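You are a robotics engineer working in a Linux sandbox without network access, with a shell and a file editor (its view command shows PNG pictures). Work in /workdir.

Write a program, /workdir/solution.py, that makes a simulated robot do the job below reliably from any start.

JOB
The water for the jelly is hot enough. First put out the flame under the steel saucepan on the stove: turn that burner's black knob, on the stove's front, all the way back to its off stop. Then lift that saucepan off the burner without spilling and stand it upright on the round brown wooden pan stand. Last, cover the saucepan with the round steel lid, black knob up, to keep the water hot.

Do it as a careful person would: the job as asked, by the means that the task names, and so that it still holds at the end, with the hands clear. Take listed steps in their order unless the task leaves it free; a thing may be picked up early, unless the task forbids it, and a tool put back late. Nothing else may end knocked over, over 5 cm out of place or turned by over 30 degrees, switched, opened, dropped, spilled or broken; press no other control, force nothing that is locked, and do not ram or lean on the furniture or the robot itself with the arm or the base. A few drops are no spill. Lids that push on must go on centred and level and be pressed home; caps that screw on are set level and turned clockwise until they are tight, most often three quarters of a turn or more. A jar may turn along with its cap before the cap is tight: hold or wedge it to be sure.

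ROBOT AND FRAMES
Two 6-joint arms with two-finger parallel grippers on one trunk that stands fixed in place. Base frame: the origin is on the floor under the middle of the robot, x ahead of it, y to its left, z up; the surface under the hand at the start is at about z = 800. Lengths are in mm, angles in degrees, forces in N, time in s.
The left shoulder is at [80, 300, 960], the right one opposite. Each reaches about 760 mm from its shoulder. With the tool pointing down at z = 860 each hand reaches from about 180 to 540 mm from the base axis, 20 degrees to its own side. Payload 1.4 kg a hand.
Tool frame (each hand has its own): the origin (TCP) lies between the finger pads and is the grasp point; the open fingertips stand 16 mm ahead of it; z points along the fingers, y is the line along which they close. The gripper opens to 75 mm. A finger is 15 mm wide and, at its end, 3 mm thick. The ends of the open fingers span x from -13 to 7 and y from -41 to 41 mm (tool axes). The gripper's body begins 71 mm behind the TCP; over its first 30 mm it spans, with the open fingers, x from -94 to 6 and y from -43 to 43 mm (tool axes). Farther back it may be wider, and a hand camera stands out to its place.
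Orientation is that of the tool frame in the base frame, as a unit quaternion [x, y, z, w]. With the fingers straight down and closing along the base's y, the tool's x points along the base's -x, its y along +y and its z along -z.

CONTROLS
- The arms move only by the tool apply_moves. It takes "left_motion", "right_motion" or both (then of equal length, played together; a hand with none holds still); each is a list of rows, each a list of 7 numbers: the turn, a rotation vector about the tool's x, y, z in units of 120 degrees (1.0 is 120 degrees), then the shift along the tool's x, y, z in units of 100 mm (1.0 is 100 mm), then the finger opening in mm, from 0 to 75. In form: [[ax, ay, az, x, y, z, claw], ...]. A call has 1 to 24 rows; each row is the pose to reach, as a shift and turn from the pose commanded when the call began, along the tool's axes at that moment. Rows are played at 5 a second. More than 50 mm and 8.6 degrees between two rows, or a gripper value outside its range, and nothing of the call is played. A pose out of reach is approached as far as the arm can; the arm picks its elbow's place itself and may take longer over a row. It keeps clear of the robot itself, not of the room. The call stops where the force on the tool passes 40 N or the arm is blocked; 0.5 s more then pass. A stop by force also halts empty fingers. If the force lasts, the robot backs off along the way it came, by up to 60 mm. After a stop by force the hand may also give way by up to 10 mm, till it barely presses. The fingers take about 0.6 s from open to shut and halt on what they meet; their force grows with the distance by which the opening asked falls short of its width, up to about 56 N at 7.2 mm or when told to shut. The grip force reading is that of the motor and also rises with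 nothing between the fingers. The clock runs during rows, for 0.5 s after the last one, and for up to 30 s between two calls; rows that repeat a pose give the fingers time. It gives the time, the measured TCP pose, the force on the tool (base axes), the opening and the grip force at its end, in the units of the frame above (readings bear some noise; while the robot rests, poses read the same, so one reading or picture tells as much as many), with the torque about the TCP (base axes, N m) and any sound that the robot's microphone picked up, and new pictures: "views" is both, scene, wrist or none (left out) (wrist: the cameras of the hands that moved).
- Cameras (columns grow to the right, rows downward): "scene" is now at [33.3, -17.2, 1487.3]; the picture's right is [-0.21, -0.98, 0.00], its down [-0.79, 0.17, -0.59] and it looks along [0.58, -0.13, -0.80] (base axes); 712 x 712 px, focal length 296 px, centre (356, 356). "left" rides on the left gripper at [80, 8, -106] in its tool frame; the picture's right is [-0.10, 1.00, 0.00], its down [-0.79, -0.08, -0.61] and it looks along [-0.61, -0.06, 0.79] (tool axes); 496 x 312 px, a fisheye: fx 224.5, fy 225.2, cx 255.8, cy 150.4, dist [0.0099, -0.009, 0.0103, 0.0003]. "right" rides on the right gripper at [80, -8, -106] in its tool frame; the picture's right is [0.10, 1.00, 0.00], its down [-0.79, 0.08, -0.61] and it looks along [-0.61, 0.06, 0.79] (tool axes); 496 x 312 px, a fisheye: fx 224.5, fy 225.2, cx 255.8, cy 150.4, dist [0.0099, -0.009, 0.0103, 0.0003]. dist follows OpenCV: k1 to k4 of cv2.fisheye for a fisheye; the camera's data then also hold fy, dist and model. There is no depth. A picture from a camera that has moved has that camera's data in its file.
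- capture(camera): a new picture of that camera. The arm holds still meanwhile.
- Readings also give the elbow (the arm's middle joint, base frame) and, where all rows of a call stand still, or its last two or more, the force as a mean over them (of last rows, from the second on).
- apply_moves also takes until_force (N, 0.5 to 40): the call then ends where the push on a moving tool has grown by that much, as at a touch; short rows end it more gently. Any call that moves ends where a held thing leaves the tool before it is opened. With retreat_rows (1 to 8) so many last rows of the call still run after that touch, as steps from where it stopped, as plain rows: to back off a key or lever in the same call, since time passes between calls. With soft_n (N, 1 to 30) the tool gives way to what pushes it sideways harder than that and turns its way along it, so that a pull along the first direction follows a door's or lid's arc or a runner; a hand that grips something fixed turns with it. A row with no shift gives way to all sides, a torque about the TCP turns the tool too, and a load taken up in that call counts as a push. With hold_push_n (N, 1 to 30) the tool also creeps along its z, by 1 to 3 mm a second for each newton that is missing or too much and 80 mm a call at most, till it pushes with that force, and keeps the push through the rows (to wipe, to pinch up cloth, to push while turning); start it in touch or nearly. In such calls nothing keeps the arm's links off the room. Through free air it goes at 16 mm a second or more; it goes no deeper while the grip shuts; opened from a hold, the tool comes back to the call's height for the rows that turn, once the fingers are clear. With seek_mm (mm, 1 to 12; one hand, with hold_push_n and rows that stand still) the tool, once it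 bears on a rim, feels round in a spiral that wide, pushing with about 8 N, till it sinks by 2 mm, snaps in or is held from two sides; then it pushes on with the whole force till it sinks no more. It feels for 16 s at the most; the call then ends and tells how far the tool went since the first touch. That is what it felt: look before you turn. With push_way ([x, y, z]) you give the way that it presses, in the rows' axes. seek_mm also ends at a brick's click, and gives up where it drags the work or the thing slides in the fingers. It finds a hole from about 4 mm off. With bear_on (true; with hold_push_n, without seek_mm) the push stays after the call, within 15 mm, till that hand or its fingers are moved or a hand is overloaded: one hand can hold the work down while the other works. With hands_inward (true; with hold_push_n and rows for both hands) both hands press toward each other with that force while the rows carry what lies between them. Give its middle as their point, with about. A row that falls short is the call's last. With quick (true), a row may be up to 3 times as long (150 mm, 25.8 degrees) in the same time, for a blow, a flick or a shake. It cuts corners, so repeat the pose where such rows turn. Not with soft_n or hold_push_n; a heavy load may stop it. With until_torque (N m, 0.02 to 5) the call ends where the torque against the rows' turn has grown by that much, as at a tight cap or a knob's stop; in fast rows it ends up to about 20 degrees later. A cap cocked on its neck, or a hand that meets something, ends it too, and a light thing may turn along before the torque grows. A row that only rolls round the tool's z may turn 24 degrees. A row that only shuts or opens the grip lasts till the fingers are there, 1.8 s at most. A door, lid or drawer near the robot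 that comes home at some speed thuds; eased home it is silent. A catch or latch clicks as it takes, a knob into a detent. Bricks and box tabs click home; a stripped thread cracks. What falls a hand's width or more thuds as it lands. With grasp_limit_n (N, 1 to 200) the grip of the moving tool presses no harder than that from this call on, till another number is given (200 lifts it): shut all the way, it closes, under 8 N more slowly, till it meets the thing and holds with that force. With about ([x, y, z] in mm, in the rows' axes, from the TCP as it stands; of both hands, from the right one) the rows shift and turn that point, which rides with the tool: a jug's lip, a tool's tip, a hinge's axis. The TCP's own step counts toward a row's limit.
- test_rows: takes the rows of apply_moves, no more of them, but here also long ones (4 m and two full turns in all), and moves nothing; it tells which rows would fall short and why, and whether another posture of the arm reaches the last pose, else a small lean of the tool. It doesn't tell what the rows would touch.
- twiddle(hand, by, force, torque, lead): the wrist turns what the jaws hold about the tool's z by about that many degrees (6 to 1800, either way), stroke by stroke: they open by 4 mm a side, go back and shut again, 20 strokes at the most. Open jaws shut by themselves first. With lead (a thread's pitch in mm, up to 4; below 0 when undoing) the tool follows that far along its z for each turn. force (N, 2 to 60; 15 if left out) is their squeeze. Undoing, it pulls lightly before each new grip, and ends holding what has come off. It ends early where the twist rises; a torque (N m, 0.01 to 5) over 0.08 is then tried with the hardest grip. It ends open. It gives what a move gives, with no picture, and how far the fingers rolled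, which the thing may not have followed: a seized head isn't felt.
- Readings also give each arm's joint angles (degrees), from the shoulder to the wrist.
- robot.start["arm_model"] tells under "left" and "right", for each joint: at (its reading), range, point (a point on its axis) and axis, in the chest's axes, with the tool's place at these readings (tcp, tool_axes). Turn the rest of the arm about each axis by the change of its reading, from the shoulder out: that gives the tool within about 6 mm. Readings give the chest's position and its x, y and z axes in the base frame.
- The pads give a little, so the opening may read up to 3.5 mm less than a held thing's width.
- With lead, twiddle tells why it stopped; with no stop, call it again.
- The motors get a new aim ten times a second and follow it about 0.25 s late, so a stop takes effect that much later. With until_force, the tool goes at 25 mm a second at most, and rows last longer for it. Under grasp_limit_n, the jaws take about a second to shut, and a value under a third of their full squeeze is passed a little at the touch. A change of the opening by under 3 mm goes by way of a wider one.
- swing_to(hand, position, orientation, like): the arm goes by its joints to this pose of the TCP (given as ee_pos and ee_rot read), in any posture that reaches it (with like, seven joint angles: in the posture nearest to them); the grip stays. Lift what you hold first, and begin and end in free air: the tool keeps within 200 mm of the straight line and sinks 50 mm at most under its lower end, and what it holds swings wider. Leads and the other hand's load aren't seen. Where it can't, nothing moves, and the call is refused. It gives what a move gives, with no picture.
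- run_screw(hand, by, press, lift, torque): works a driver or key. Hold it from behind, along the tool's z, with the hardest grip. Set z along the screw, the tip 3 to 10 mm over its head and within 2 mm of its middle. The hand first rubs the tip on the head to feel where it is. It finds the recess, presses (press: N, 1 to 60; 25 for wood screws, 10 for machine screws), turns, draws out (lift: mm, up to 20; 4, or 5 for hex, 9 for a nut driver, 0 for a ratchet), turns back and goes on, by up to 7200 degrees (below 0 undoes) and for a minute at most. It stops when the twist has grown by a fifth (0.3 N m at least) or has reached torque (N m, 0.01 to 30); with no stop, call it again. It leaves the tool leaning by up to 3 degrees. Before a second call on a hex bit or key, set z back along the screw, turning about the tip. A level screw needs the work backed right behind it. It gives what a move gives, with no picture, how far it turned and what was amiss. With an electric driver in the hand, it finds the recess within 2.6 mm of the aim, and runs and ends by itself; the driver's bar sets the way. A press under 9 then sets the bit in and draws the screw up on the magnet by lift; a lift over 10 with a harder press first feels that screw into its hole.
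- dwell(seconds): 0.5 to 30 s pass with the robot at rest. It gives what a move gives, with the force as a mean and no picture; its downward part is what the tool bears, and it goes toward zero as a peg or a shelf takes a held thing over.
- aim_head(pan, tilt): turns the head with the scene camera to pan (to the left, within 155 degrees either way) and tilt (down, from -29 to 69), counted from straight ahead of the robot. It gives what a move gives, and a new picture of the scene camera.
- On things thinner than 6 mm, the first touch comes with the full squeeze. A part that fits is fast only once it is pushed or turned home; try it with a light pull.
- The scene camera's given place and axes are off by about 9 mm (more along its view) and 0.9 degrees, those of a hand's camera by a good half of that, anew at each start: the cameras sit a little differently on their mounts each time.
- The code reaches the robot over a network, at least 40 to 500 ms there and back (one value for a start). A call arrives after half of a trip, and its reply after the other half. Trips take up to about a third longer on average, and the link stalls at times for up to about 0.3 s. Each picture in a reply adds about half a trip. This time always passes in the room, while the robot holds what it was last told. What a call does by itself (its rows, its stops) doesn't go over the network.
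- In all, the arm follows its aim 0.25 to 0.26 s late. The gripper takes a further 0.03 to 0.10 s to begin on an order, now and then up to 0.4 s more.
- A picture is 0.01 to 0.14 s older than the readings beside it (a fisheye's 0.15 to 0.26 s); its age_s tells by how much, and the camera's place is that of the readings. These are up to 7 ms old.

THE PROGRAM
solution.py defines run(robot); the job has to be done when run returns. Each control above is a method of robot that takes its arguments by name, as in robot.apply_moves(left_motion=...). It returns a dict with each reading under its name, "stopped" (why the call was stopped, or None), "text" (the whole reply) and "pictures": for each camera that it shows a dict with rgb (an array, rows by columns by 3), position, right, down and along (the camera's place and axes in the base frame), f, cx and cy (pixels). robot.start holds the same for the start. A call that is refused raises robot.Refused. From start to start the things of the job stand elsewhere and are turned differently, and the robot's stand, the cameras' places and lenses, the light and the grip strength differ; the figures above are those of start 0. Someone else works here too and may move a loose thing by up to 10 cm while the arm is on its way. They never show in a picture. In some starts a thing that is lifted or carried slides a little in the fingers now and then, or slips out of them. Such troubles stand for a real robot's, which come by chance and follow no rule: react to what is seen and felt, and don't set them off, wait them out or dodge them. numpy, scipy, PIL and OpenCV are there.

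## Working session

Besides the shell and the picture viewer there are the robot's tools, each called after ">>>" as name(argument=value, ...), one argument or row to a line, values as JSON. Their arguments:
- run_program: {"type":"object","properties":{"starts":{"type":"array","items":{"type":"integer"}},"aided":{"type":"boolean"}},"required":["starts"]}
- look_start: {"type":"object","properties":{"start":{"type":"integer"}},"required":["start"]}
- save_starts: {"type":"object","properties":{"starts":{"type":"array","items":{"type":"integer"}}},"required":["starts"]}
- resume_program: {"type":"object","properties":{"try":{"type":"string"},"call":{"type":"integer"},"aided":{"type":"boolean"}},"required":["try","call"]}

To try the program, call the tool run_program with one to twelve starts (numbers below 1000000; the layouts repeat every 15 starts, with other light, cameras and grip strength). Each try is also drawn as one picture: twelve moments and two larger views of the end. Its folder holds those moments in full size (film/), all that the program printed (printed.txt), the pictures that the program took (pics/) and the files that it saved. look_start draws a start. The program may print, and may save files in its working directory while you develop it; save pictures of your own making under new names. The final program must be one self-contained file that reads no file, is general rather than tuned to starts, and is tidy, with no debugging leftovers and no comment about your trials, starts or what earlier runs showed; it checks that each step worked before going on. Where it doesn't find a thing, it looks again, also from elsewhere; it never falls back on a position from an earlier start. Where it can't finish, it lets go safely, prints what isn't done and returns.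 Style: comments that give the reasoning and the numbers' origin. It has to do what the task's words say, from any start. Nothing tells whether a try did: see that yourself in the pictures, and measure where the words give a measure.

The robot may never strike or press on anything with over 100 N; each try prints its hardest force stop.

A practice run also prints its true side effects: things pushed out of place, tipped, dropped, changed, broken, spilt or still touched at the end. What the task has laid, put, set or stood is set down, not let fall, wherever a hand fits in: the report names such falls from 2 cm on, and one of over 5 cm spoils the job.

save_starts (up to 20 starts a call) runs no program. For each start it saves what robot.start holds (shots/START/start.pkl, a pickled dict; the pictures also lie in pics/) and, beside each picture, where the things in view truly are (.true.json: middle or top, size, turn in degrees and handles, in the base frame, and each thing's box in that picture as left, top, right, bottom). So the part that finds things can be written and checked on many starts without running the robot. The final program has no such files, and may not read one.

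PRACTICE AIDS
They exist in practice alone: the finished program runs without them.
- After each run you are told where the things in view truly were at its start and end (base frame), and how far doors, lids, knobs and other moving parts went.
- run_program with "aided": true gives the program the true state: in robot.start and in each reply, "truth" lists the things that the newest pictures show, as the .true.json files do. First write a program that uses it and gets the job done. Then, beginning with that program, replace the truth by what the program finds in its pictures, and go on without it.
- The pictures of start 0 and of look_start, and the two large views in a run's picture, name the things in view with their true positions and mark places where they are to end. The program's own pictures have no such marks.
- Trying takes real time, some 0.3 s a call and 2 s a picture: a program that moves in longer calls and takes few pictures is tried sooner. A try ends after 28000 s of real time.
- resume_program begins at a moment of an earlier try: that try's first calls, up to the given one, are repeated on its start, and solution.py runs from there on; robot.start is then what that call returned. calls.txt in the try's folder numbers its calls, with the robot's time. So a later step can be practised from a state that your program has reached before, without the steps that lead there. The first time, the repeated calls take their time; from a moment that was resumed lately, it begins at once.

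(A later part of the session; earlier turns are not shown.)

```bash
cd /workdir; sed -n 420,800p solution.py
```

```text
    def shows(self, model, place):
        """The share of an upright outline that lies on edges at this place, give or take 4 mm."""
        pose = next(self.search(model, (place, UPRIGHT), grid((4, 2), (4, 2))))
        return np.mean([np.tanh(self.contrast(kind, *self.trace(points, tangents, pose))).mean()
                        for kind, points, tangents in self.outline(model, pose)])

    def edges(self, outline, pose, reach):
        """The edge within `reach` pixels of each point of an outline, with its normal and a weight."""
        steps, found = np.linspace(-reach, reach, 25)[:, None], []
        for kind, points, tangents in outline:
            pixels, normals = self.trace(points, tangents, pose)
            contrast = self.contrast(kind, pixels + steps[..., None] * normals, normals)
            best = np.argmax(contrast * (1 - 0.3 * (steps / reach) ** 2), axis=0)
            weight = np.tanh(contrast[best, range(len(best))].clip(0)) * (abs(steps[best, 0]) < reach)
            found.append((points, pixels + steps[best] * normals, normals, weight))
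        return [np.concatenate(column) for column in zip(*found)]

    def fit(self, model, pose, slack, reaches):
        """Pull a model onto the edges near it; it may turn by about `slack` degrees.

        Returns the share of the outline that then lies on an edge, and the pose.
        """
        spread = np.r_[30, 30, 30, np.ones(3) * slack]

        def misfit(numbers):
            place, axes = changed(pose, numbers * spread)
            return ((self.project(place + points @ axes.T) - pixels) * normals).sum(axis=1)

        numbers, fitted = np.zeros(6), pose
        for reach in reaches:
            points, pixels, normals, weight = self.edges(self.outline(model, fitted), fitted, reach)
            numbers = least_squares(lambda numbers: np.r_[weight * misfit(numbers), 0.5 * numbers],
                                    numbers, loss="cauchy", f_scale=max(0.7, reach / 4), max_nfev=15).x
            fitted = changed(pose, numbers * spread)
        return float(np.mean(weight * (abs(misfit(numbers)) < 1))), fitted

    def find(self, model, pose, changes, slack=0.0, pulls=(SHORT_PULL,), **options):
        """Support and pose of the likely places of a model, the best first."""
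        fits = [self.fit(model, rough, slack, reaches)
                for rough in self.search(model, pose, changes, **options) for reaches in pulls]
        return sorted(fits, key=lambda fit: -fit[0])


# ---------------------------------------------------------------- the things
#
# The sizes are those of this kitchen's things, measured in the cameras' pictures.

BURNER_TOP, STAND_TOP = COUNTER + 112, COUNTER + 13
STOVE_TOP, STOVE_BEFORE_BURNER = COUNTER + 80, 170
KNOB_HEIGHT, KNOB_BEFORE_BURNER, KNOB_SPACING = COUNTER + 56, 180, 355
KNOB_AXES = np.c_[-Y, Z, -X]  # z out of the stove's front

# The pan's frame: the origin in the middle of its rim, x toward the handle, z up.
PAN_HEIGHT, RIM_RADIUS = 80, 71.5
PAN_WEIGHT, PAN_WEIGHT_AT = 8.4, np.array([8, 0, -42])  # N with the water, from the joints' sag
HANDLE_MIDDLE, HANDLE_AXES = np.array([150, 0, 14]), turn(Y * -14)

# The lid's frame: the origin in the middle of its knob's head, z up.
LID_RADIUS, LID_EDGE = 78, -26
LID_ON_COUNTER, LID_OVER_RIM = COUNTER + 28, 28


def handle_points(along, across=0.0, up=0.0):
    return HANDLE_MIDDLE + np.stack(np.broadcast_arrays(along, across, up), axis=-1) @ HANDLE_AXES.T


def handle_line(pan):
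    """Points along the middle of the handle, in the base frame."""
    return pan[0] + handle_points(np.arange(-75, 61, 15)) @ pan[1].T


def ring_model(kind, radius, z=0.0):
    return lambda eye: [(kind, *arc(radius, z))]


LID_MODEL = ring_model("bright", LID_RADIUS, LID_EDGE)


def rim_model(eye):
    """From close by, the pan's rim is a bright bead, 3.8 mm thick, with an edge to either side."""
    points, tangents = arc(RIM_RADIUS, -1.9)
    across = 1.9 * unit(np.cross(points - eye, tangents))
    return [("bright", points + across, tangents), ("bright", points - across, -tangents)]


def fingers_model(gap):
    """The lower and upper edge of each finger's tip, in the tool frame."""
    y = gap / 2
    edges = np.array([[[6, y + 6.5, -10], [6, y + 2, 14]], [[-1, y, 14], [-23, y, -10]]])
    return lambda eye: [("black", *lines(np.r_[edges, edges[:, ::-1] * [1, -1, 1]]))]


def pan_body_model(eye):
    """The pan from beside its handle: far rim, wall under the near rim, copper foot and both flanks."""
    front = bearing(eye)
    left, right = (turn(Z * (front + side * np.degrees(np.arccos(66 / np.hypot(*eye[:2]))))) @ X * 66
                   for side in (-1, 1))
    return [("line", *arc(72, 0, front + 85, front + 290, 16)),
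            ("dark", *arc(72, -2, front + 10, front - 75, 12)),
            ("brown", *arc(60, -67, front + 60, front - 68, 16)),
            ("dark", *lines([[left - 8 * Z, left - 55 * Z], [right - 55 * Z, right - 20 * Z]], 8))]


def pan_model(eye):
    """With the handle, a rounded bar that narrows at its end. That end tells the most, so it counts extra."""
    around = np.radians(np.arange(15, 360, 30))
    across, up = (np.sign(part) * abs(part) ** 0.5 / 2 for part in (np.cos(around), np.sin(around)))
    corners = np.concatenate([handle_points(along, width * across, thickness * up)
                              for along, width, thickness in ((-55, 28, 13.5), (45, 30, 13.7), (60, 20, 11.6))])
    end = lines([[handle_points(60, 9.5, -4), handle_points(60, 9.5, 4)]], 10)
    return pan_body_model(eye) + [("dark", *silhouette(corners, eye)), ("black", *end)]


# ---------------------------------------------------------------- seen from the head
#
# The camera's errors put these places off by up to 30 mm, but alike for things that lie near each other.

FRONT_OF_COUNTER = np.array([450, 0]), (190, 520)  # where the arms reach: middle and half sizes
TOP_OF_STOVE = np.array([790, 0]), (170, 520)


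def near(place, reach=130):
    """An area that takes in a thing which someone has moved by up to 100 mm."""
    return place, (reach, reach)


def round_things(view, model, height, area, least=0.55, errors=(0,)):
    """Level circles at about this height, the plainest first, each at the distance that its size tells."""
    middle, shifts = at_height(area[0], height), grid(*[(reach, 4) for reach in area[1]])
    for error in errors:
        for support, (place, _) in view.find(model, (middle + error * Z, UPRIGHT), shifts, tries=8, distance=30):
            inside = (abs(view.slid(place, height) - middle)[:2] < area[1]).all()
            # The camera's error of 0.9 degrees puts a height off by 1.6 per cent of the distance; allow 7.
            if support > least and inside and abs(place[2] - height) < 0.07 * np.linalg.norm(place - view.eye):
                yield place


def find_pan(view, foot=BURNER_TOP, area=TOP_OF_STOVE):
    """The middle of the rim. That is so thin a line that it has to be tried in several sizes."""
    height = foot + PAN_HEIGHT
    for place in round_things(view, ring_model("line", RIM_RADIUS), height, area, errors=(0, -18, 18, -36, 36)):
        # The view of the burner is so flat that the size tells the distance better than the known height.
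        return at_height(place, height) if foot == BURNER_TOP else view.slid(place, height)
    return None


def brown_discs(view, area):
    """Warmer in colour than the counter. Half of the outline will do, so the pan may hide the rest."""
    for place in round_things(view, ring_model("brown", 73), STAND_TOP, area, least=0.45):
        yield view.slid(place, STAND_TOP)


def find_stand(view):
    """A brown disc that is even inside but for a shadow, which a plate of fruit is not."""
    for place in brown_discs(view, FRONT_OF_COUNTER):
        dark, light = np.percentile(view.rings(view.grey, place, 5, 20, 40, 60), (5, 95))
        cold, warm = np.percentile(view.rings(view.warmth, place, 5, 20, 40, 60), (10, 90))
        outside = np.median(view.rings(view.warmth, place, 90))
        if light < 3.3 * dark and warm - cold < 12 and (warm + cold) / 2 > outside + 2.5:
            return place
    return None


def follow_stand(view, stand, rim):
    """Where the stand is now, or its last place if it is hidden. The pan's mouth at `rim` may look brown, too."""
    mouth = view.slid(rim, STAND_TOP)
    place = next((place for place in brown_discs(view, near(stand)) if apart(place, mouth) > 30), stand)
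    return place


def over_stand(view, stand, rim):
    """Under the pan so little of the stand shows that its place is up to 30 mm off."""
    return apart(follow_stand(view, stand, rim), rim) < 40


def find_lid(view, height=LID_ON_COUNTER, area=FRONT_OF_COUNTER, pan=None):
    """A bright disc with a darker knob over its middle, not to be mixed up with the open pan. Gives the knob."""
    for place in round_things(view, ring_model("bright", LID_RADIUS + 1), height + LID_EDGE, area):
        place = view.slid(place, height + LID_EDGE)
        knob, steel = place - LID_EDGE * Z, np.percentile(view.rings(view.grey, place, 40, 60), 25)
        bright = steel > 1.6 * np.median(view.rings(view.grey, place, 95))
        if bright and view.shows(ring_model("black", 15), knob) > 0.7 and (pan is None or apart(place, pan) > 120):
            return knob
    return None


def bare_counter(view):
    """A test of points on the counter: grain and glare change by less than 4 grey levels a pixel, edges by more."""
    colours = cv2.GaussianBlur(view.rgb, (0, 0), 1.2)
    slope = np.hypot(*np.gradient(colours, axis=(0, 1))).max(axis=2)
    return lambda points: view.at(slope, points) < 4


# ---------------------------------------------------------------- seen from a hand
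#
# These poses share the errors of the arm's readings, so they are right for the hand that saw them.

def see(arm, name, finder):
    """Look with a hand's camera; if the thing does not show, once more from further back."""
    for last in (False, True):
        view = arm.look()
        pose = finder(view)
        if pose is not None:
            return view, pose
        if not last:
            arm.back_off(30)
    raise Failed(f"the {arm.side} hand does not see the {name}")


def best_pose(fits, least):
    support, pose = fits[0]
    return pose if support > least else None


def read_pointer(view, centre):
    """How many degrees the knob's pointer is from off (straight down), or None."""
    angles = np.arange(-32, 144)
    spin = np.radians(angles)[:, None, None]
    rays = np.linspace(16.5, 21, 6)[:, None] * (-Z * np.cos(spin) - Y * np.sin(spin))
    light = view.at(view.grey, centre + rays).mean(axis=1)
    # It is a thin pale mark: brighter than the knob 12 degrees to either side.
    peak = np.nan_to_num(light[12:-12] - np.maximum(light[:-24], light[24:]))
    return angles[12 + peak.argmax()] if peak.max() > 4 else None


def see_knob(arm, guess):
    """The middle of the knob's round base, and its pointer's angle."""
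    def finder(view):
        shifts = grid((60, 2.5), (40, 2.5), (36, 12))
        base = best_pose(view.find(ring_model("dark", 22.5), (guess, KNOB_AXES), shifts, distance=15), 0.72)
        angle = None if base is None else read_pointer(view, base[0])
        return None if angle is None else (base[0], angle)

    return see(arm, "knob", finder)[1]


def see_pan(arm, guess, turned=3):
    """First the body, then the handle, which may be `turned` by so many degrees from the guess."""
    def finder(view):
        _, body = view.find(pan_body_model, guess, grid((36, 12), (48, 4), (60, 3)), slack=3)[0]
        body = body[0], leaning(body[1][:, 2], guess[1][:, 2]) @ guess[1]
        turns = grid((0, 1), (0, 1), (0, 1), (3, 3), (6, 0.5), (turned, 1))
        return best_pose(view.find(pan_model, body, turns, slack=3, distance=3), 0.58)

    return see(arm, "pan's handle", finder)


def flame_shows(view, pan):
    """Whether the gap under the near half of the pan's foot is deep blue."""
    front = bearing((view.eye - pan[0]) @ pan[1])
    gap = np.concatenate([arc(55, -PAN_HEIGHT - depth, front - 60, front + 60)[0] for depth in (4, 8, 12)])
    return np.mean(view.at(view.warmth, pan[0] + gap @ pan[1].T) < -28) > 0.2


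def level_fits(view, model, guess, changes):
    """Fits of a round thing. It may tip, but not spin, which would let its points slide along the outline."""
    return view.find(model, guess, changes, slack=(6, 6, 0), pulls=(SHORT_PULL, LONG_PULL), distance=10)


def see_level(arm, name, model, guess, reach=16):
    """A round thing that lies about level below the hand, within `reach` mm of the guess."""
    changes = grid((reach, reach / 12), (reach, reach / 12), (reach / 2, reach / 8))
    return see(arm, name, lambda view: best_pose(level_fits(view, model, guess, changes), 0.58))[1]


def see_lid_in_hand(arm, held):
    """The lid's pose in the tool frame. Gripped by its round knob, it can tip and slide."""
    view = arm.look()
    if arm.gap < 8:
        raise Failed("the lid has slipped out of the fingers")
    place, tool = arm.pose
    guess = place + tool @ held[0], tool @ held[1]
    lid = best_pose(level_fits(view, LID_MODEL, guess, grid((8, 4), (8, 4), (12, 4), (28, 4), (28, 4))), 0.5)
    return held if lid is None else ((lid[0] - place) @ tool, tool.T @ lid[1])


# ---------------------------------------------------------------- getting ready

class Known:
    """What the steps have found out and hand on. Places are as the head sees them."""
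    burner = None  # the pan's rim while on the burner
    stand = None  # the stand, which the pan later hides
    heading = None  # of the pan's handle on the stand
    rim = None  # the pan's rim, where it last stood


def calibrate(arm):
    """Find where the hand's camera truly sits, from its own fingers against the pale wall."""
    for height, yaw in (300, -10), (360, 15):
        arm.swing((np.array([400, 330 * arm.sign, COUNTER + height]), pointing(15, yaw * arm.sign)))
        place, tool = arm.pose
        support, (seen, _) = arm.look().find(fingers_model(arm.gap), arm.pose, grid(*[(15, 1.5)] * 3), tries=1)[0]
        if support > 0.6:
            arm.eye_error = (seen - place) @ tool
            break
    arm.park()


def get_ready(rig, known):
    for arm in rig.arms:
        calibrate(arm)


# ---------------------------------------------------------------- the knob

KNOB_ROLL = 30  # to either side; the wrist has no room for more at every place of the knob


def hand_at_knob(knob, back, roll=0.0, up=0.0):
    """Pitched by 42 degrees, the camera below the hand clears the counter and faces the knob squarely."""
    spin = turn(X * roll)
    return knob + spin @ [-back, 0, up], spin @ pointing(42)


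def turn_knob(arm, knob, angle):
    """One stroke toward off, for a pointer `angle` degrees from it. Tells whether it ran on past the stop."""
    # The shutting fingers turn the bar to their own roll, so they never start beyond the pointer.
    first = -np.clip(angle, 0, KNOB_ROLL)
    arm.move(hand_at_knob(knob, 55, first), within=3)
    # The bar tapers and sheds the fingers, so they take it at its root, 19 mm before the base.
    for back in (35, 19, 19):
        knob, _ = see_knob(arm, knob)
        arm.move(hand_at_knob(knob, back, first), within=2)
    # The robot may take the bar's turning between the fingers for a slip; the pointer will tell what came of it.
    with suppress(Failed):
        # 12 N turns the knob, and lets the fingers slide round it at the stop instead of forcing that.
        arm.grip(0, 12)
    place, tool = arm.aim
    with suppress(Failed):
        spins = [turn(X * roll) for roll in np.arange(5, KNOB_ROLL - first + 1, 5)]
        arm.play([(knob + spin @ (place - knob), spin @ tool) for spin in spins])
    last, gap = first + turn_vector(arm.pose[1] @ tool.T)[0], arm.gap
    arm.grip(75)
    arm.move(hand_at_knob(knob, 55, last), hand_at_knob(knob, 55, 0, 10))
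    # From further than 60 degrees the fingers hold the bar by its corners and leave it short of the stop.
    return angle <= 60 and last > 15 and gap > 12


def put_out_flame(rig, known):
    """Turn the knob before the pan's burner to its off stop."""
    _, known.burner = rig.survey(pan=find_pan)
    knob = at_height(known.burner - KNOB_BEFORE_BURNER * X, KNOB_HEIGHT)
    # The arm needs room where a stroke begins, for there it has to be exact.
    arm = max(rig.arms, key=lambda arm: arm.room(*[hand_at_knob(knob, 10, roll) for roll in (-KNOB_ROLL, 0, 10)]))
    arm.swing(hand_at_knob(knob, 160, 0, 110))
    arm.move(hand_at_knob(knob, 105, 0, 35))
    knob, angle = see_knob(arm, knob)
    for _ in range(6):
        past_stop = turn_knob(arm, knob, angle)
        before, (knob, angle) = angle, see_knob(arm, knob)
        # The pointer is read within about 4 degrees. If it reads a little more but has not yielded, it is home too.
        if past_stop and (angle <= 4 or before - 2 <= angle <= 10):
            break
    else:
        raise Failed("the knob does not come to its off stop")
    arm.move(hand_at_knob(knob, 160, 0, 110))
    arm.park()


# ---------------------------------------------------------------- the pan

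# N m a degree. The three wrist joints are soft, and they yield a little more than they read.
STIFFNESS = np.radians([80, 80, 80, 9, 9, 9])
STAND_MARGIN = 12  # by so much the stand is wider all round than the pan's foot
LAST_HEADING = -87  # of the handle on the stand; any further, and the hand's wide side comes over the stove's knobs


def hand_at_handle(pan, back=0.0):
    """From behind, one finger above the handle and one below, so that their length bears the pan's leverage."""
    tool = pan[1] @ HANDLE_AXES @ np.c_[-Y, Z, -X]
    # 10 mm short of the middle leaves 18 between the handle's end and the gripper's body.
    return pan[0] + pan[1] @ HANDLE_MIDDLE + tool @ [8, 0, -10 - back], tool


class HeldPan:
    """The pan in the hand. A state is (x, y and z of its rim, its turn since the grip, the share of it borne)."""

    def __init__(self, arm, pan, hand):
        self.arm, self.pan, self.hand = arm, pan, hand
        self.state = np.r_[pan[0], 0, 0]
```

```bash
cd /workdir; sed -n 800,1210p solution.py
```

```text
        self.state = np.r_[pan[0], 0, 0]

    def pan_at(self, state):
        return state[:3], turn(Z * state[3]) @ self.pan[1]

    def hand_at(self, state):
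        spin = turn(Z * state[3])
        return state[:3] + spin @ (self.hand[0] - self.pan[0]), spin @ self.hand[1]

    def raised(self, by):
        return np.r_[self.state[:3] + by * Z, self.state[3], 1]

    def levers(self, state, joints):
        """The lever of the pan's weight about each joint, in mm."""
        _, points, axes = self.arm.forward(joints)
        place, tilt = self.pan_at(state)
        return (np.cross(place + tilt @ PAN_WEIGHT_AT - points, -Z) * axes).sum(axis=1)

    def resting_state(self, place, turns=range(-30, 131, 3)):
        """The turn with which the wrist bears the pan most easily at a place.

        With a lever of about 300 mm it sags so far that the robot takes the arm for blocked.
        """
        options, joints = [], self.arm.solve(self.hand)
        for turned in turns:
            state = np.r_[place, turned, 1]
            solved = self.arm.solve(self.hand_at(state), joints)
            if solved is not None and not LAST_HEADING < bearing(self.pan_at(state)[1][:, 0]) < 0:
                joints = solved
                room = min((joints - self.arm.low).min(), (self.arm.high - joints).min())
                options.append((abs(self.levers(state, joints)[3:]).max() + 8 * max(0, 10 - room), turned))
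        if not options:
            raise Failed("the stand is out of reach with the pan")
        return np.r_[place, min(options)[1], 1]

    def carry(self, *legs):
        """Through (state, rows) in one go, commanding each joint as much too far as the weight bends it back."""
        aims, joints = [], self.arm.joints
        if self.state[4] == 0:  # first take up the weight
            legs = (self.raised(0), 3), *legs
        for goal, rows in legs:
            # Three rows to gather and lose speed keep the water calm.
            for share in ease(rows, 3 if rows > 6 else 1):
                state = self.state + (goal - self.state) * share
                solved = self.arm.solve(self.hand_at(state), joints)
                joints = joints if solved is None else solved
                torques = PAN_WEIGHT * state[4] * self.levers(state, joints) / 1000
                aims.append(self.arm.forward(joints - torques / STIFFNESS)[0])
            self.state = goal
        try:
            self.arm.play(aims, step=49.9)
        except Failed as trouble:
            # The wrist cannot hold the pan where it has stopped, so it goes on to a place where it can.
            print("While carrying the pan,", trouble)
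            stop = self.arm.trail[-1][-1][0]
            if self.arm.gap >= 8:
                self.arm.play(aims[np.argmin([np.linalg.norm(place - stop) for place, _ in aims]):], step=49.9)
        if self.arm.gap < 8:
            raise Failed("the pan has slipped out of the fingers")

    def set_down(self, place):
        """Lower the pan and hand its weight over gradually, so that the hand does not spring up when it opens."""
        there = np.r_[place, self.state[3], 1]
        self.carry((there, 10), (there * [1, 1, 1, 1, 0], 10))


def room_behind(arm, pan, distance):
    """Whether the hand can get from the handle to this distance behind it."""
    poses = [hand_at_handle(pan, back) for back in np.linspace(0, distance, 3)]
    return arm.room(*poses) > 3 and min(clearance(pose, BODY) for pose in poses) > 0


def take_pan(arm, pan):
    """Feel the way onto the handle by sight. Returns the pan in the hand."""
    arm.opening = 70
    arm.swing(hand_at_handle(pan, 150))
    view, pan = see_pan(arm, pan, turned=20)
    if flame_shows(view, pan):
        raise Failed("the flame still burns", back_to=put_out_flame)
    # The fingertips reach the handle's end at 70 mm.
    for back in (95, 45, 0):
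        arm.move(hand_at_handle(pan, back), within=4)
        _, pan = see_pan(arm, pan)
    arm.move(hand_at_handle(pan), within=3)
    if not 10 < arm.grip(0) < 18:  # the handle is 14 mm thick
        raise Failed("the fingers have missed the handle")
    return HeldPan(arm, pan, arm.pose)


def lower_pan(rig, held, goal, shift):
    """From the halt until the head sees the rim at `goal`. `shift` leads from the head's view to the hand's."""
    def look(up):
        view = rig.look()
        rim = find_pan(view, STAND_TOP + up, near(goal, 60))
        if rim is not None:
            shift[:2] = (held.state[:3] - rim)[:2]
        return view, rim

    for first in (True, False, False):
        held.carry((held.resting_state(goal + shift + 45 * Z, held.state[3] + np.arange(-21, 22, 3)), 14))
        # In the air the pan sags by an unknown amount, so once it has stood, that place is the better guide.
        if first:
            look(45)
        held.set_down(goal + shift)
        view, rim = look(0)
        # Of the stand's margin, 4 mm are left for the head's error between the heights of rim and stand.
        if rim is None or apart(rim, goal) < STAND_MARGIN - 4:
            break
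    return view


def carry_pan(rig, known, held, start):
    """From `start`, its rim as the head saw it, onto the stand; a second time if that has been moved meanwhile."""
    shift = held.state[:3] - start
    for _ in range(2):
        # The first halt is high and behind the stand, so that the head sees both. The wrist cannot bear the
        # pan at rest over the burner, so lift and swing are one call, whose 24 rows reach up to y = 180.
        behind = np.array([known.stand[0] + 45, min(known.stand[1] - 25, 180), BURNER_TOP + PAN_HEIGHT + 60])
        held.carry((held.raised(60), 3), (held.resting_state(behind + shift), 17))
        known.stand = follow_stand(rig.look(), known.stand, behind)
        goal = at_height(known.stand, STAND_TOP + PAN_HEIGHT)
        if over_stand(lower_pan(rig, held, goal, shift), known.stand, goal):
            return


def leave_pan(rig, known, arm):
    """Let go of the handle and see where the pan stands."""
    known.heading = bearing(-arm.pose[1][:, 2])
    arm.grip(70)
    place, tool = arm.pose
    # Backward, unless that takes the hand's camera to the robot's shoulder. 55 mm sideways free the handle too.
    backward, sideways = ((place + tool @ way, tool) for way in ([0, 0, -90], [-55, 0, -20]))
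    arm.move(backward if clearance(backward, BODY) > 10 else sideways)
    arm.park()
    _, known.rim = rig.survey(pan=lambda view: find_pan(view, STAND_TOP, near(known.stand)))


def locate_pan(view, known):
    """On the burner, or where an earlier attempt has left it."""
    rim = find_pan(view)
    if rim is None and known.heading is not None:
        rim = find_pan(view, STAND_TOP, FRONT_OF_COUNTER)
    return rim


def move_pan(rig, known):
    """Stand the pan in the middle of its stand."""
    arm = rig.right  # the handle then swings to the right, away from the things on the counter
    view, known.rim = rig.survey(pan=lambda view: locate_pan(view, known))
    on_burner = known.rim[2] > BURNER_TOP
    pan = known.rim, turn(Z * (180 if on_burner else known.heading))  # on the stove the handle points to the cook
    if on_burner:
        view, known.stand = rig.survey(stand=find_stand)
        plan = HeldPan(arm, pan, hand_at_handle(pan))
        pan_to_be = plan.pan_at(plan.resting_state(at_height(known.stand, STAND_TOP + PAN_HEIGHT)))
        known.heading, lid = bearing(pan_to_be[1][:, 0]), find_lid(view)
        if lid is not None and plan_cover(rig, known, lid, pan_to_be).rating < 0:
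            lay_lid_aside(rig, known, view, lid, pan, pan_to_be)
    if on_burner or not over_stand(view, known.stand, known.rim):
        carry_pan(rig, known, take_pan(arm, pan), known.rim)
        leave_pan(rig, known, arm)
    pan = known.rim, turn(Z * known.heading)
    # A pan that hung aslant in the fingers shifts as it settles. Taken where it stands, it hangs level.
    if apart(known.rim, known.stand) > STAND_MARGIN and room_behind(arm, pan, 150):
        held = take_pan(arm, pan)
        lower_pan(rig, held, at_height(known.stand, known.rim[2]), held.state[:3] - known.rim)
        leave_pan(rig, known, arm)
    if apart(known.rim, known.stand) > 20:
        raise Failed("the pan does not stand in the middle of its stand")


# ---------------------------------------------------------------- the lid

LID_IN_HAND = np.array([-2, 0, 6])  # the knob's head so near the fingertips keeps them 4 mm off the steel
LID_OPENING = 60
LID_CARRIED = STAND_TOP + 115 + 35 - LID_EDGE  # its edge 35 mm above the tip of the pan's handle


def hand_at_lid(knob, tool, back=0.0):
    return knob - tool @ (LID_IN_HAND + back * Z), tool


def obstacles(known, pan):
    """Balls for what the hand must keep off: the pan's handle and rim, the stove's edge and knobs, the robot."""
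    stove = at_height(known.burner - (STOVE_BEFORE_BURNER - 15) * X, STOVE_TOP - 15)
    points = np.r_[handle_line(pan), pan[0] + arc(60, -15, count=16)[0], stove + np.outer(range(-500, 131, 30), Y)]
    knobs = at_height(known.burner - (KNOB_BEFORE_BURNER + 5) * X, KNOB_HEIGHT) - np.outer([0, KNOB_SPACING], Y)
    return np.r_[np.c_[points, np.full(len(points), 15)], np.c_[knobs, [25, 25]], BODY]


# Over 0, the rating says that the hand keeps 10 mm off all obstacles and that no joint is at its end.
Plan = namedtuple("Plan", "rating arm tool tool_there")


def rate_hands(rig, balls, way):
    """For each arm and pitch, the best rating and tool axes along a way (the knob's places from the lowest up)."""
    def rate(arm, pitch, yaw):
        outward = unit(at_height(way[0] - arm.points[0], 0))
        tool = pointing(pitch, bearing(outward) + yaw)
        poses = [hand_at_lid(way[0], tool, back) for back in (100, 50)] + [hand_at_lid(knob, tool) for knob in way]
        gap = min(clearance(pose, balls) for pose in poses)
        # 25 mm further out, as the head's places are that uncertain.
        room = arm.room(*[(place + 25 * outward, tool) for place, _ in poses[2:]])
        # The steeper the hand, the further the camera below it stays from the counter.
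        return (min(room, gap - 10, 20) if room >= 0 else -100) - abs(yaw) / 10 + min(0, pitch - 55) / 2, tool

    return {(arm, pitch): max((rate(arm, pitch, yaw) for yaw in (0, -20, 20, -40, 40)), key=lambda rated: rated[0])
            for arm in rig.arms for pitch in range(40, 76, 5)}


def best_plan(here, there):
    """Arm and pitch are the same at both ends of the lid's way, so that the lid stays level."""
    plan = max((Plan(min(here[key][0], there[key][0]), key[0], here[key][1], there[key][1]) for key in here),
               key=lambda plan: plan.rating)
    return plan


def way_up(known, lid, pan):
    """The knob's way to carrying height: flat out from under the stove's knobs, then low from under the handle."""
    if lid[2] > pan[0][2]:
        return [lid, at_height(lid, LID_CARRIED)]
    # The knobs stand out by 25 mm from their base, and 25 more are for the head's errors.
    deepest = known.burner[0] - KNOB_BEFORE_BURNER - 50 - LID_RADIUS
    free = np.array([min(lid[0], deepest), lid[1], lid[2]])
    places = free + grid((150, 10), (150, 10))[:, :3]
    to_handle = np.linalg.norm((places[:, None] - handle_line(pan))[..., :2], axis=2).min(axis=1)
    to_pan = np.linalg.norm((places - pan[0])[:, :2], axis=1)
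    clear = (places[:, 0] <= deepest) & (to_handle > LID_RADIUS + 50) & (to_pan > LID_RADIUS + 95)
    out = min(places[clear], key=lambda place: apart(place, free), default=free)
    # While the pan is on the stove, only flat things lie in the way.
    top = LID_CARRIED if pan[0][2] < BURNER_TOP else LID_ON_COUNTER + 70
    return [lid, free + 4 * Z, free + 30 * Z, out + 30 * Z, at_height(out, top)]


def plan_cover(rig, known, lid, pan):
    way_there = [pan[0] + LID_OVER_RIM * Z, at_height(pan[0], LID_CARRIED)]
    return best_plan(*[rate_hands(rig, obstacles(known, pan), way) for way in (way_up(known, lid, pan), way_there)])


def grip_lid(arm, lid, tool):
    """Close on the knob of a lid that the hand has just seen. Returns the lid's pose in the tool frame."""
    if np.linalg.norm(hand_at_lid(lid[0], tool)[0] - arm.pose[0]) > 3:
        arm.move(hand_at_lid(lid[0], tool), within=2)
    if not 24 < arm.grip(0, 30) < 34:  # the head is 30 mm wide
        raise Failed("the fingers have missed the lid's knob")
    place, tool = arm.pose
    return (lid[0] - place) @ tool, tool.T @ lid[1]


def lift_lid(arm, way, tool):
    """Take the lid by sight and lift it along its way. Returns its pose as it lay, and in the tool frame."""
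    arm.opening = LID_OPENING
    arm.swing(hand_at_lid(way[0] + 15 * Z, tool, 100))
    lid = see_level(arm, "lid", LID_MODEL, (way[0], UPRIGHT), reach=48)
    for back in (45, 15, 0):
        arm.move(hand_at_lid(lid[0], tool, back), within=2)
        lid = see_level(arm, "lid", LID_MODEL, lid)
    held = grip_lid(arm, lid, tool)
    arm.move(*[hand_at_lid(knob + lid[0] - way[0], tool) for knob in way[1:]])
    return lid, see_lid_in_hand(arm, held)


def lay_lid(arm, held, seat, tool):
    """From above onto `seat`, a pose for the lid, however it has come to sit in the fingers."""
    for up in (35, 10, 0):
        if up > 0:
            held = see_lid_in_hand(arm, held)
        level = leaning(seat[1][:, 2], tool @ held[1][:, 2]) @ tool
        arm.move((seat[0] + up * Z - level @ held[0], level), within=3 if up > 10 else 1.5, step=12)
    arm.grip(LID_OPENING)


def lay_lid_aside(rig, known, view, lid, pan, pan_to_be):
    """Lay the lid on the nearest bare spot from which the hand can later take it to the pan, if there is one."""
    bare = bare_counter(view)
    disc = np.concatenate([arc(radius)[0] for radius in range(10, LID_RADIUS + 16, 5)])
    # Between the counter's front edge, 495 mm before the burner, and the stove's knobs.
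    spots = [np.array([known.burner[0] - x, y, LID_ON_COUNTER]) for x in (345, 385) for y in range(-560, 561, 20)]
    way, balls = way_up(known, lid, pan), obstacles(known, pan)
    here = rate_hands(rig, balls, way)
    for spot in sorted(spots, key=lambda spot: apart(spot, lid)):
        covered = at_height(spot, COUNTER) + disc
        covered = covered[np.linalg.norm((covered - lid)[:, :2], axis=1) > LID_RADIUS + 16]  # not the lid itself
        if min(apart(spot, point) for point in handle_line(pan_to_be)) < 110 or apart(spot, pan_to_be[0]) < 200:
            continue
        if not bare(covered).all():
            continue
        way_there = way_up(known, spot, pan)
        rating, arm, tool, tool_there = best_plan(here, rate_hands(rig, balls, way_there))
        if rating > 0 and plan_cover(rig, known, spot, pan_to_be).rating > 5:
            seen, held = lift_lid(arm, way, tool)
            shift = seen[0] - lid
            arm.move(*[hand_at_lid(knob + shift, tool_there) for knob in way_there[:2:-1]])
            lay_lid(arm, held, (spot + shift, UPRIGHT), tool_there)
            arm.back_off(60)
            arm.park()
            return


def turn_handle_away(rig, known, lid, pan):
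    """Turn the pan on its stand, if that gives the hand a better way to the lid."""
    def rate(by):
        turned = pan[0], turn(Z * by) @ pan[1]
        if by != 0 and not (room_behind(rig.right, turned, 90) and known.heading + by <= LAST_HEADING):
            return -np.inf
        return plan_cover(rig, known, lid, turned).rating - abs(by) / 5

    by = max((0, -15, 15, -30, -45), key=rate)
    if by != 0 and room_behind(rig.right, pan, 150):
        held = take_pan(rig.right, pan)
        middle = held.state[:3] + at_height(known.stand - pan[0], 0)
        # The stand takes back half of the weight on the way, so the wrist bears the rest at any turn.
        held.carry((np.r_[middle, by, 0.5], 14), (np.r_[middle, by, 0], 6))
        leave_pan(rig, known, rig.right)


def see_seat(arm, rim, tool):
    """The lid will hide the pan from the hand, so the empty hand first goes to see where the lid belongs."""
    arm.opening = LID_OPENING
    arm.swing(hand_at_lid(rim + (LID_OVER_RIM + 30) * Z, tool, 80))
    seen = see_level(arm, "pan's rim", rim_model, (rim, UPRIGHT), reach=48)
    for up in (35, 10):
        arm.move(hand_at_lid(seen[0] + (LID_OVER_RIM + up) * Z, tool), within=3)
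        seen = see_level(arm, "pan's rim", rim_model, seen)
    return seen[0] + LID_OVER_RIM * seen[1][:, 2], seen[1]


def seat_lid(arm, held, seat, tool):
    """Lay the lid on the pan, again if need be, until its skirt has dropped into the rim."""
    for last in (False, False, True):
        lay_lid(arm, held, seat, tool)
        lid = see_level(arm, "lid", LID_MODEL, seat)
        lean, height = lid[1][:, 2] - seat[1][:, 2], (lid[0] - seat[0]) @ seat[1][:, 2]
        tilt = np.degrees(np.linalg.norm(lean))
        # From 5 mm off the middle the skirt rides on the rim. The lid then lies 2 mm higher and leans
        # by 2 degrees toward the middle, while the camera is good for about half a unit of either.
        rides = height + tilt > 2.8
        if not rides and apart(lid[0], seat[0]) < 6:
            return
        if last:
            raise Failed("the lid does not settle on the pan")
        if tilt > 1.5 and apart(lid[0], seat[0]) < 4:  # it lies where it was meant to, so the aim is wrong
            seat = at_height(lid[0] + 5 * unit(lean), seat[0][2]), seat[1]
        held = grip_lid(arm, lid, tool)
        arm.move(hand_at_lid(lid[0] + 35 * Z, tool))


def cover_pan(rig, known):
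    """Lay the lid on the pan, flat and in the middle."""
    def on_pan(view):
        return find_lid(view, known.rim[2] + LID_OVER_RIM, near(known.rim, 70))

    def on_counter(view):
        return find_lid(view, pan=known.rim)

    view = rig.look()
    askew = on_pan(view) if on_counter(view) is None else None
    if askew is not None:  # from an earlier attempt; it hides the rim
        pan = known.rim, turn(Z * known.heading)
        lay_lid_aside(rig, known, view, askew, pan, pan)
    for last in (False, True):
        _, rim, lid = rig.survey(pan=lambda view: find_pan(view, STAND_TOP, near(known.rim)), lid=on_counter)
        if apart(rim, known.stand) > 25:
            raise Failed("the pan is no longer on its stand", back_to=move_pan)
        pan = rim, turn(Z * known.heading)
        rating, arm, tool, tool_there = plan_cover(rig, known, lid, pan)
        if rating >= 0 or last:
            break
        turn_handle_away(rig, known, lid, pan)
    # Up to this rating the hand would at worst brush the handle, which then just turns the pan a little.
    if rating < -35:
        raise Failed("the hand cannot get at the lid")
    seat = see_seat(arm, rim, tool_there)
    _, held = lift_lid(arm, way_up(known, lid, pan), tool)
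    moved = find_pan(rig.look(), STAND_TOP, near(rim))
    if moved is not None and apart(moved, rim) > 12:
        raise Failed("the pan has been moved")
    arm.move(hand_at_lid(seat[0] + (LID_CARRIED - LID_OVER_RIM - rim[2]) * Z, tool_there))
    seat_lid(arm, held, seat, tool_there)
    arm.back_off(60)
    arm.park()
    _, lid = rig.survey(lid=on_pan)
    if apart(lid, rim) > 15:
        raise Failed("the lid does not lie in the middle of the pan")


# ---------------------------------------------------------------- the job

STEPS = {put_out_flame: "putting out the flame", move_pan: "standing the pan on its stand",
         cover_pan: "covering the pan"}


def run(robot):
    rig, known = Rig(robot), Known()
    steps, mishaps = [get_ready, *STEPS], 0
    step = 0
    while step < len(steps):
        try:
            steps[step](rig, known)
            step += 1
        except (Failed, robot.Refused) as trouble:
            print("Mishap:", trouble)
            for arm in rig.arms:
                if not arm.parked:
                    arm.withdraw()
            step = steps.index(getattr(trouble, "back_to", None) or steps[step])
            mishaps += 1
            if mishaps == 6:
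                print("Not done:", "; ".join(STEPS[left] for left in steps[max(step, 1):]))
                return
    print("Done: the flame is out, and the pan stands covered on its stand.")
```

```bash
cd /workdir/runs; python3 - <<'E'
from PIL import Image, ImageDraw
names=[('025_start114',n) for n in ['108_left','111_left','114_left','118_left','121_left','125_left','129_left','132_left','156_left','159_left','185_left','188_left','212_left','214_left','218_left','221_left']]
W,H=496,312
im=Image.new('RGB',(W*4,H*4))
for i,(r,n) in enumerate(names):
    p=Image.open(f'{r}/pics/{n}.png').convert('RGB')
    ImageDraw.Draw(p).text((4,4),n,fill=(255,255,0))
    im.paste(p,((i%4)*W,(i//4)*H))
im.save('/tmp/m114.png')
E
ls /workdir/dev; cat /workdir/dev/build.sh /workdir/dev/final.sh; ls 025_start114/pics | head -20
```

```text
a1.py
a2.py
a3.py
brief.py
build.sh
core.py
core_v1.py
core_v2.py
dv.py
e1.py
e2.py
e3.py
e4.py
e5.py
e6.py
e7.py
e8.py
final.sh
fits14.pkl
head.txt
heads.pkl
img
job.py
job_v1.py
job_v2.py
job_v3.py
lib.py
m.py
mont.py
o1.txt
o2.txt
rec.py
seat.pkl
see.py
see_old.py
see_v3.py
show.sh
sol_016.py
t1.py
t10.py
t11.py
t12.py
t13.py
t14.py
t15.py
t16.py
t17.py
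t18.py
t19.py
t2.py
t20.py
t21.py
t22.py
t23.py
t24.py
t25.py
t26.py
t27.py
t28.py
t29.py
t3.py
t30.py
t31.py
t32.py
t33.py
t34.py
t35.py
t36.py
t37.py
t38.py
t39.py
t4.py
t40.py
t41.py
t42.py
t43.py
t44.py
t45.py
t46.py
t47.py
t48.py
t49.py
t5.py
t50.py
t51.py
t52.py
t53.py
t54.py
t55.py
t56.py
t6.py
t7.py
t8.py
t9.py
things.py
things_v1.py
things_v2.py
things_v3.py
cd /workdir/dev; cat core.py see.py things.py job.py rec.py > ../solution.py; python3 -m pyflakes ../solution.py 2>/dev/null; python3 -c "import ast;ast.parse(open('../solution.py').read())"
cat head.txt core.py see.py things.py job.py | grep -v '#DEV$' > ../solution.py
000_left.json
000_left.png
000_right.json
000_right.png
000_scene.json
000_scene.png
003_left.json
003_left.png
008_right.json
008_right.png
011_scene.json
011_scene.png
016_left.json
016_left.png
019_left.json
019_left.png
023_left.json
023_left.png
027_left.json
027_left.png
```

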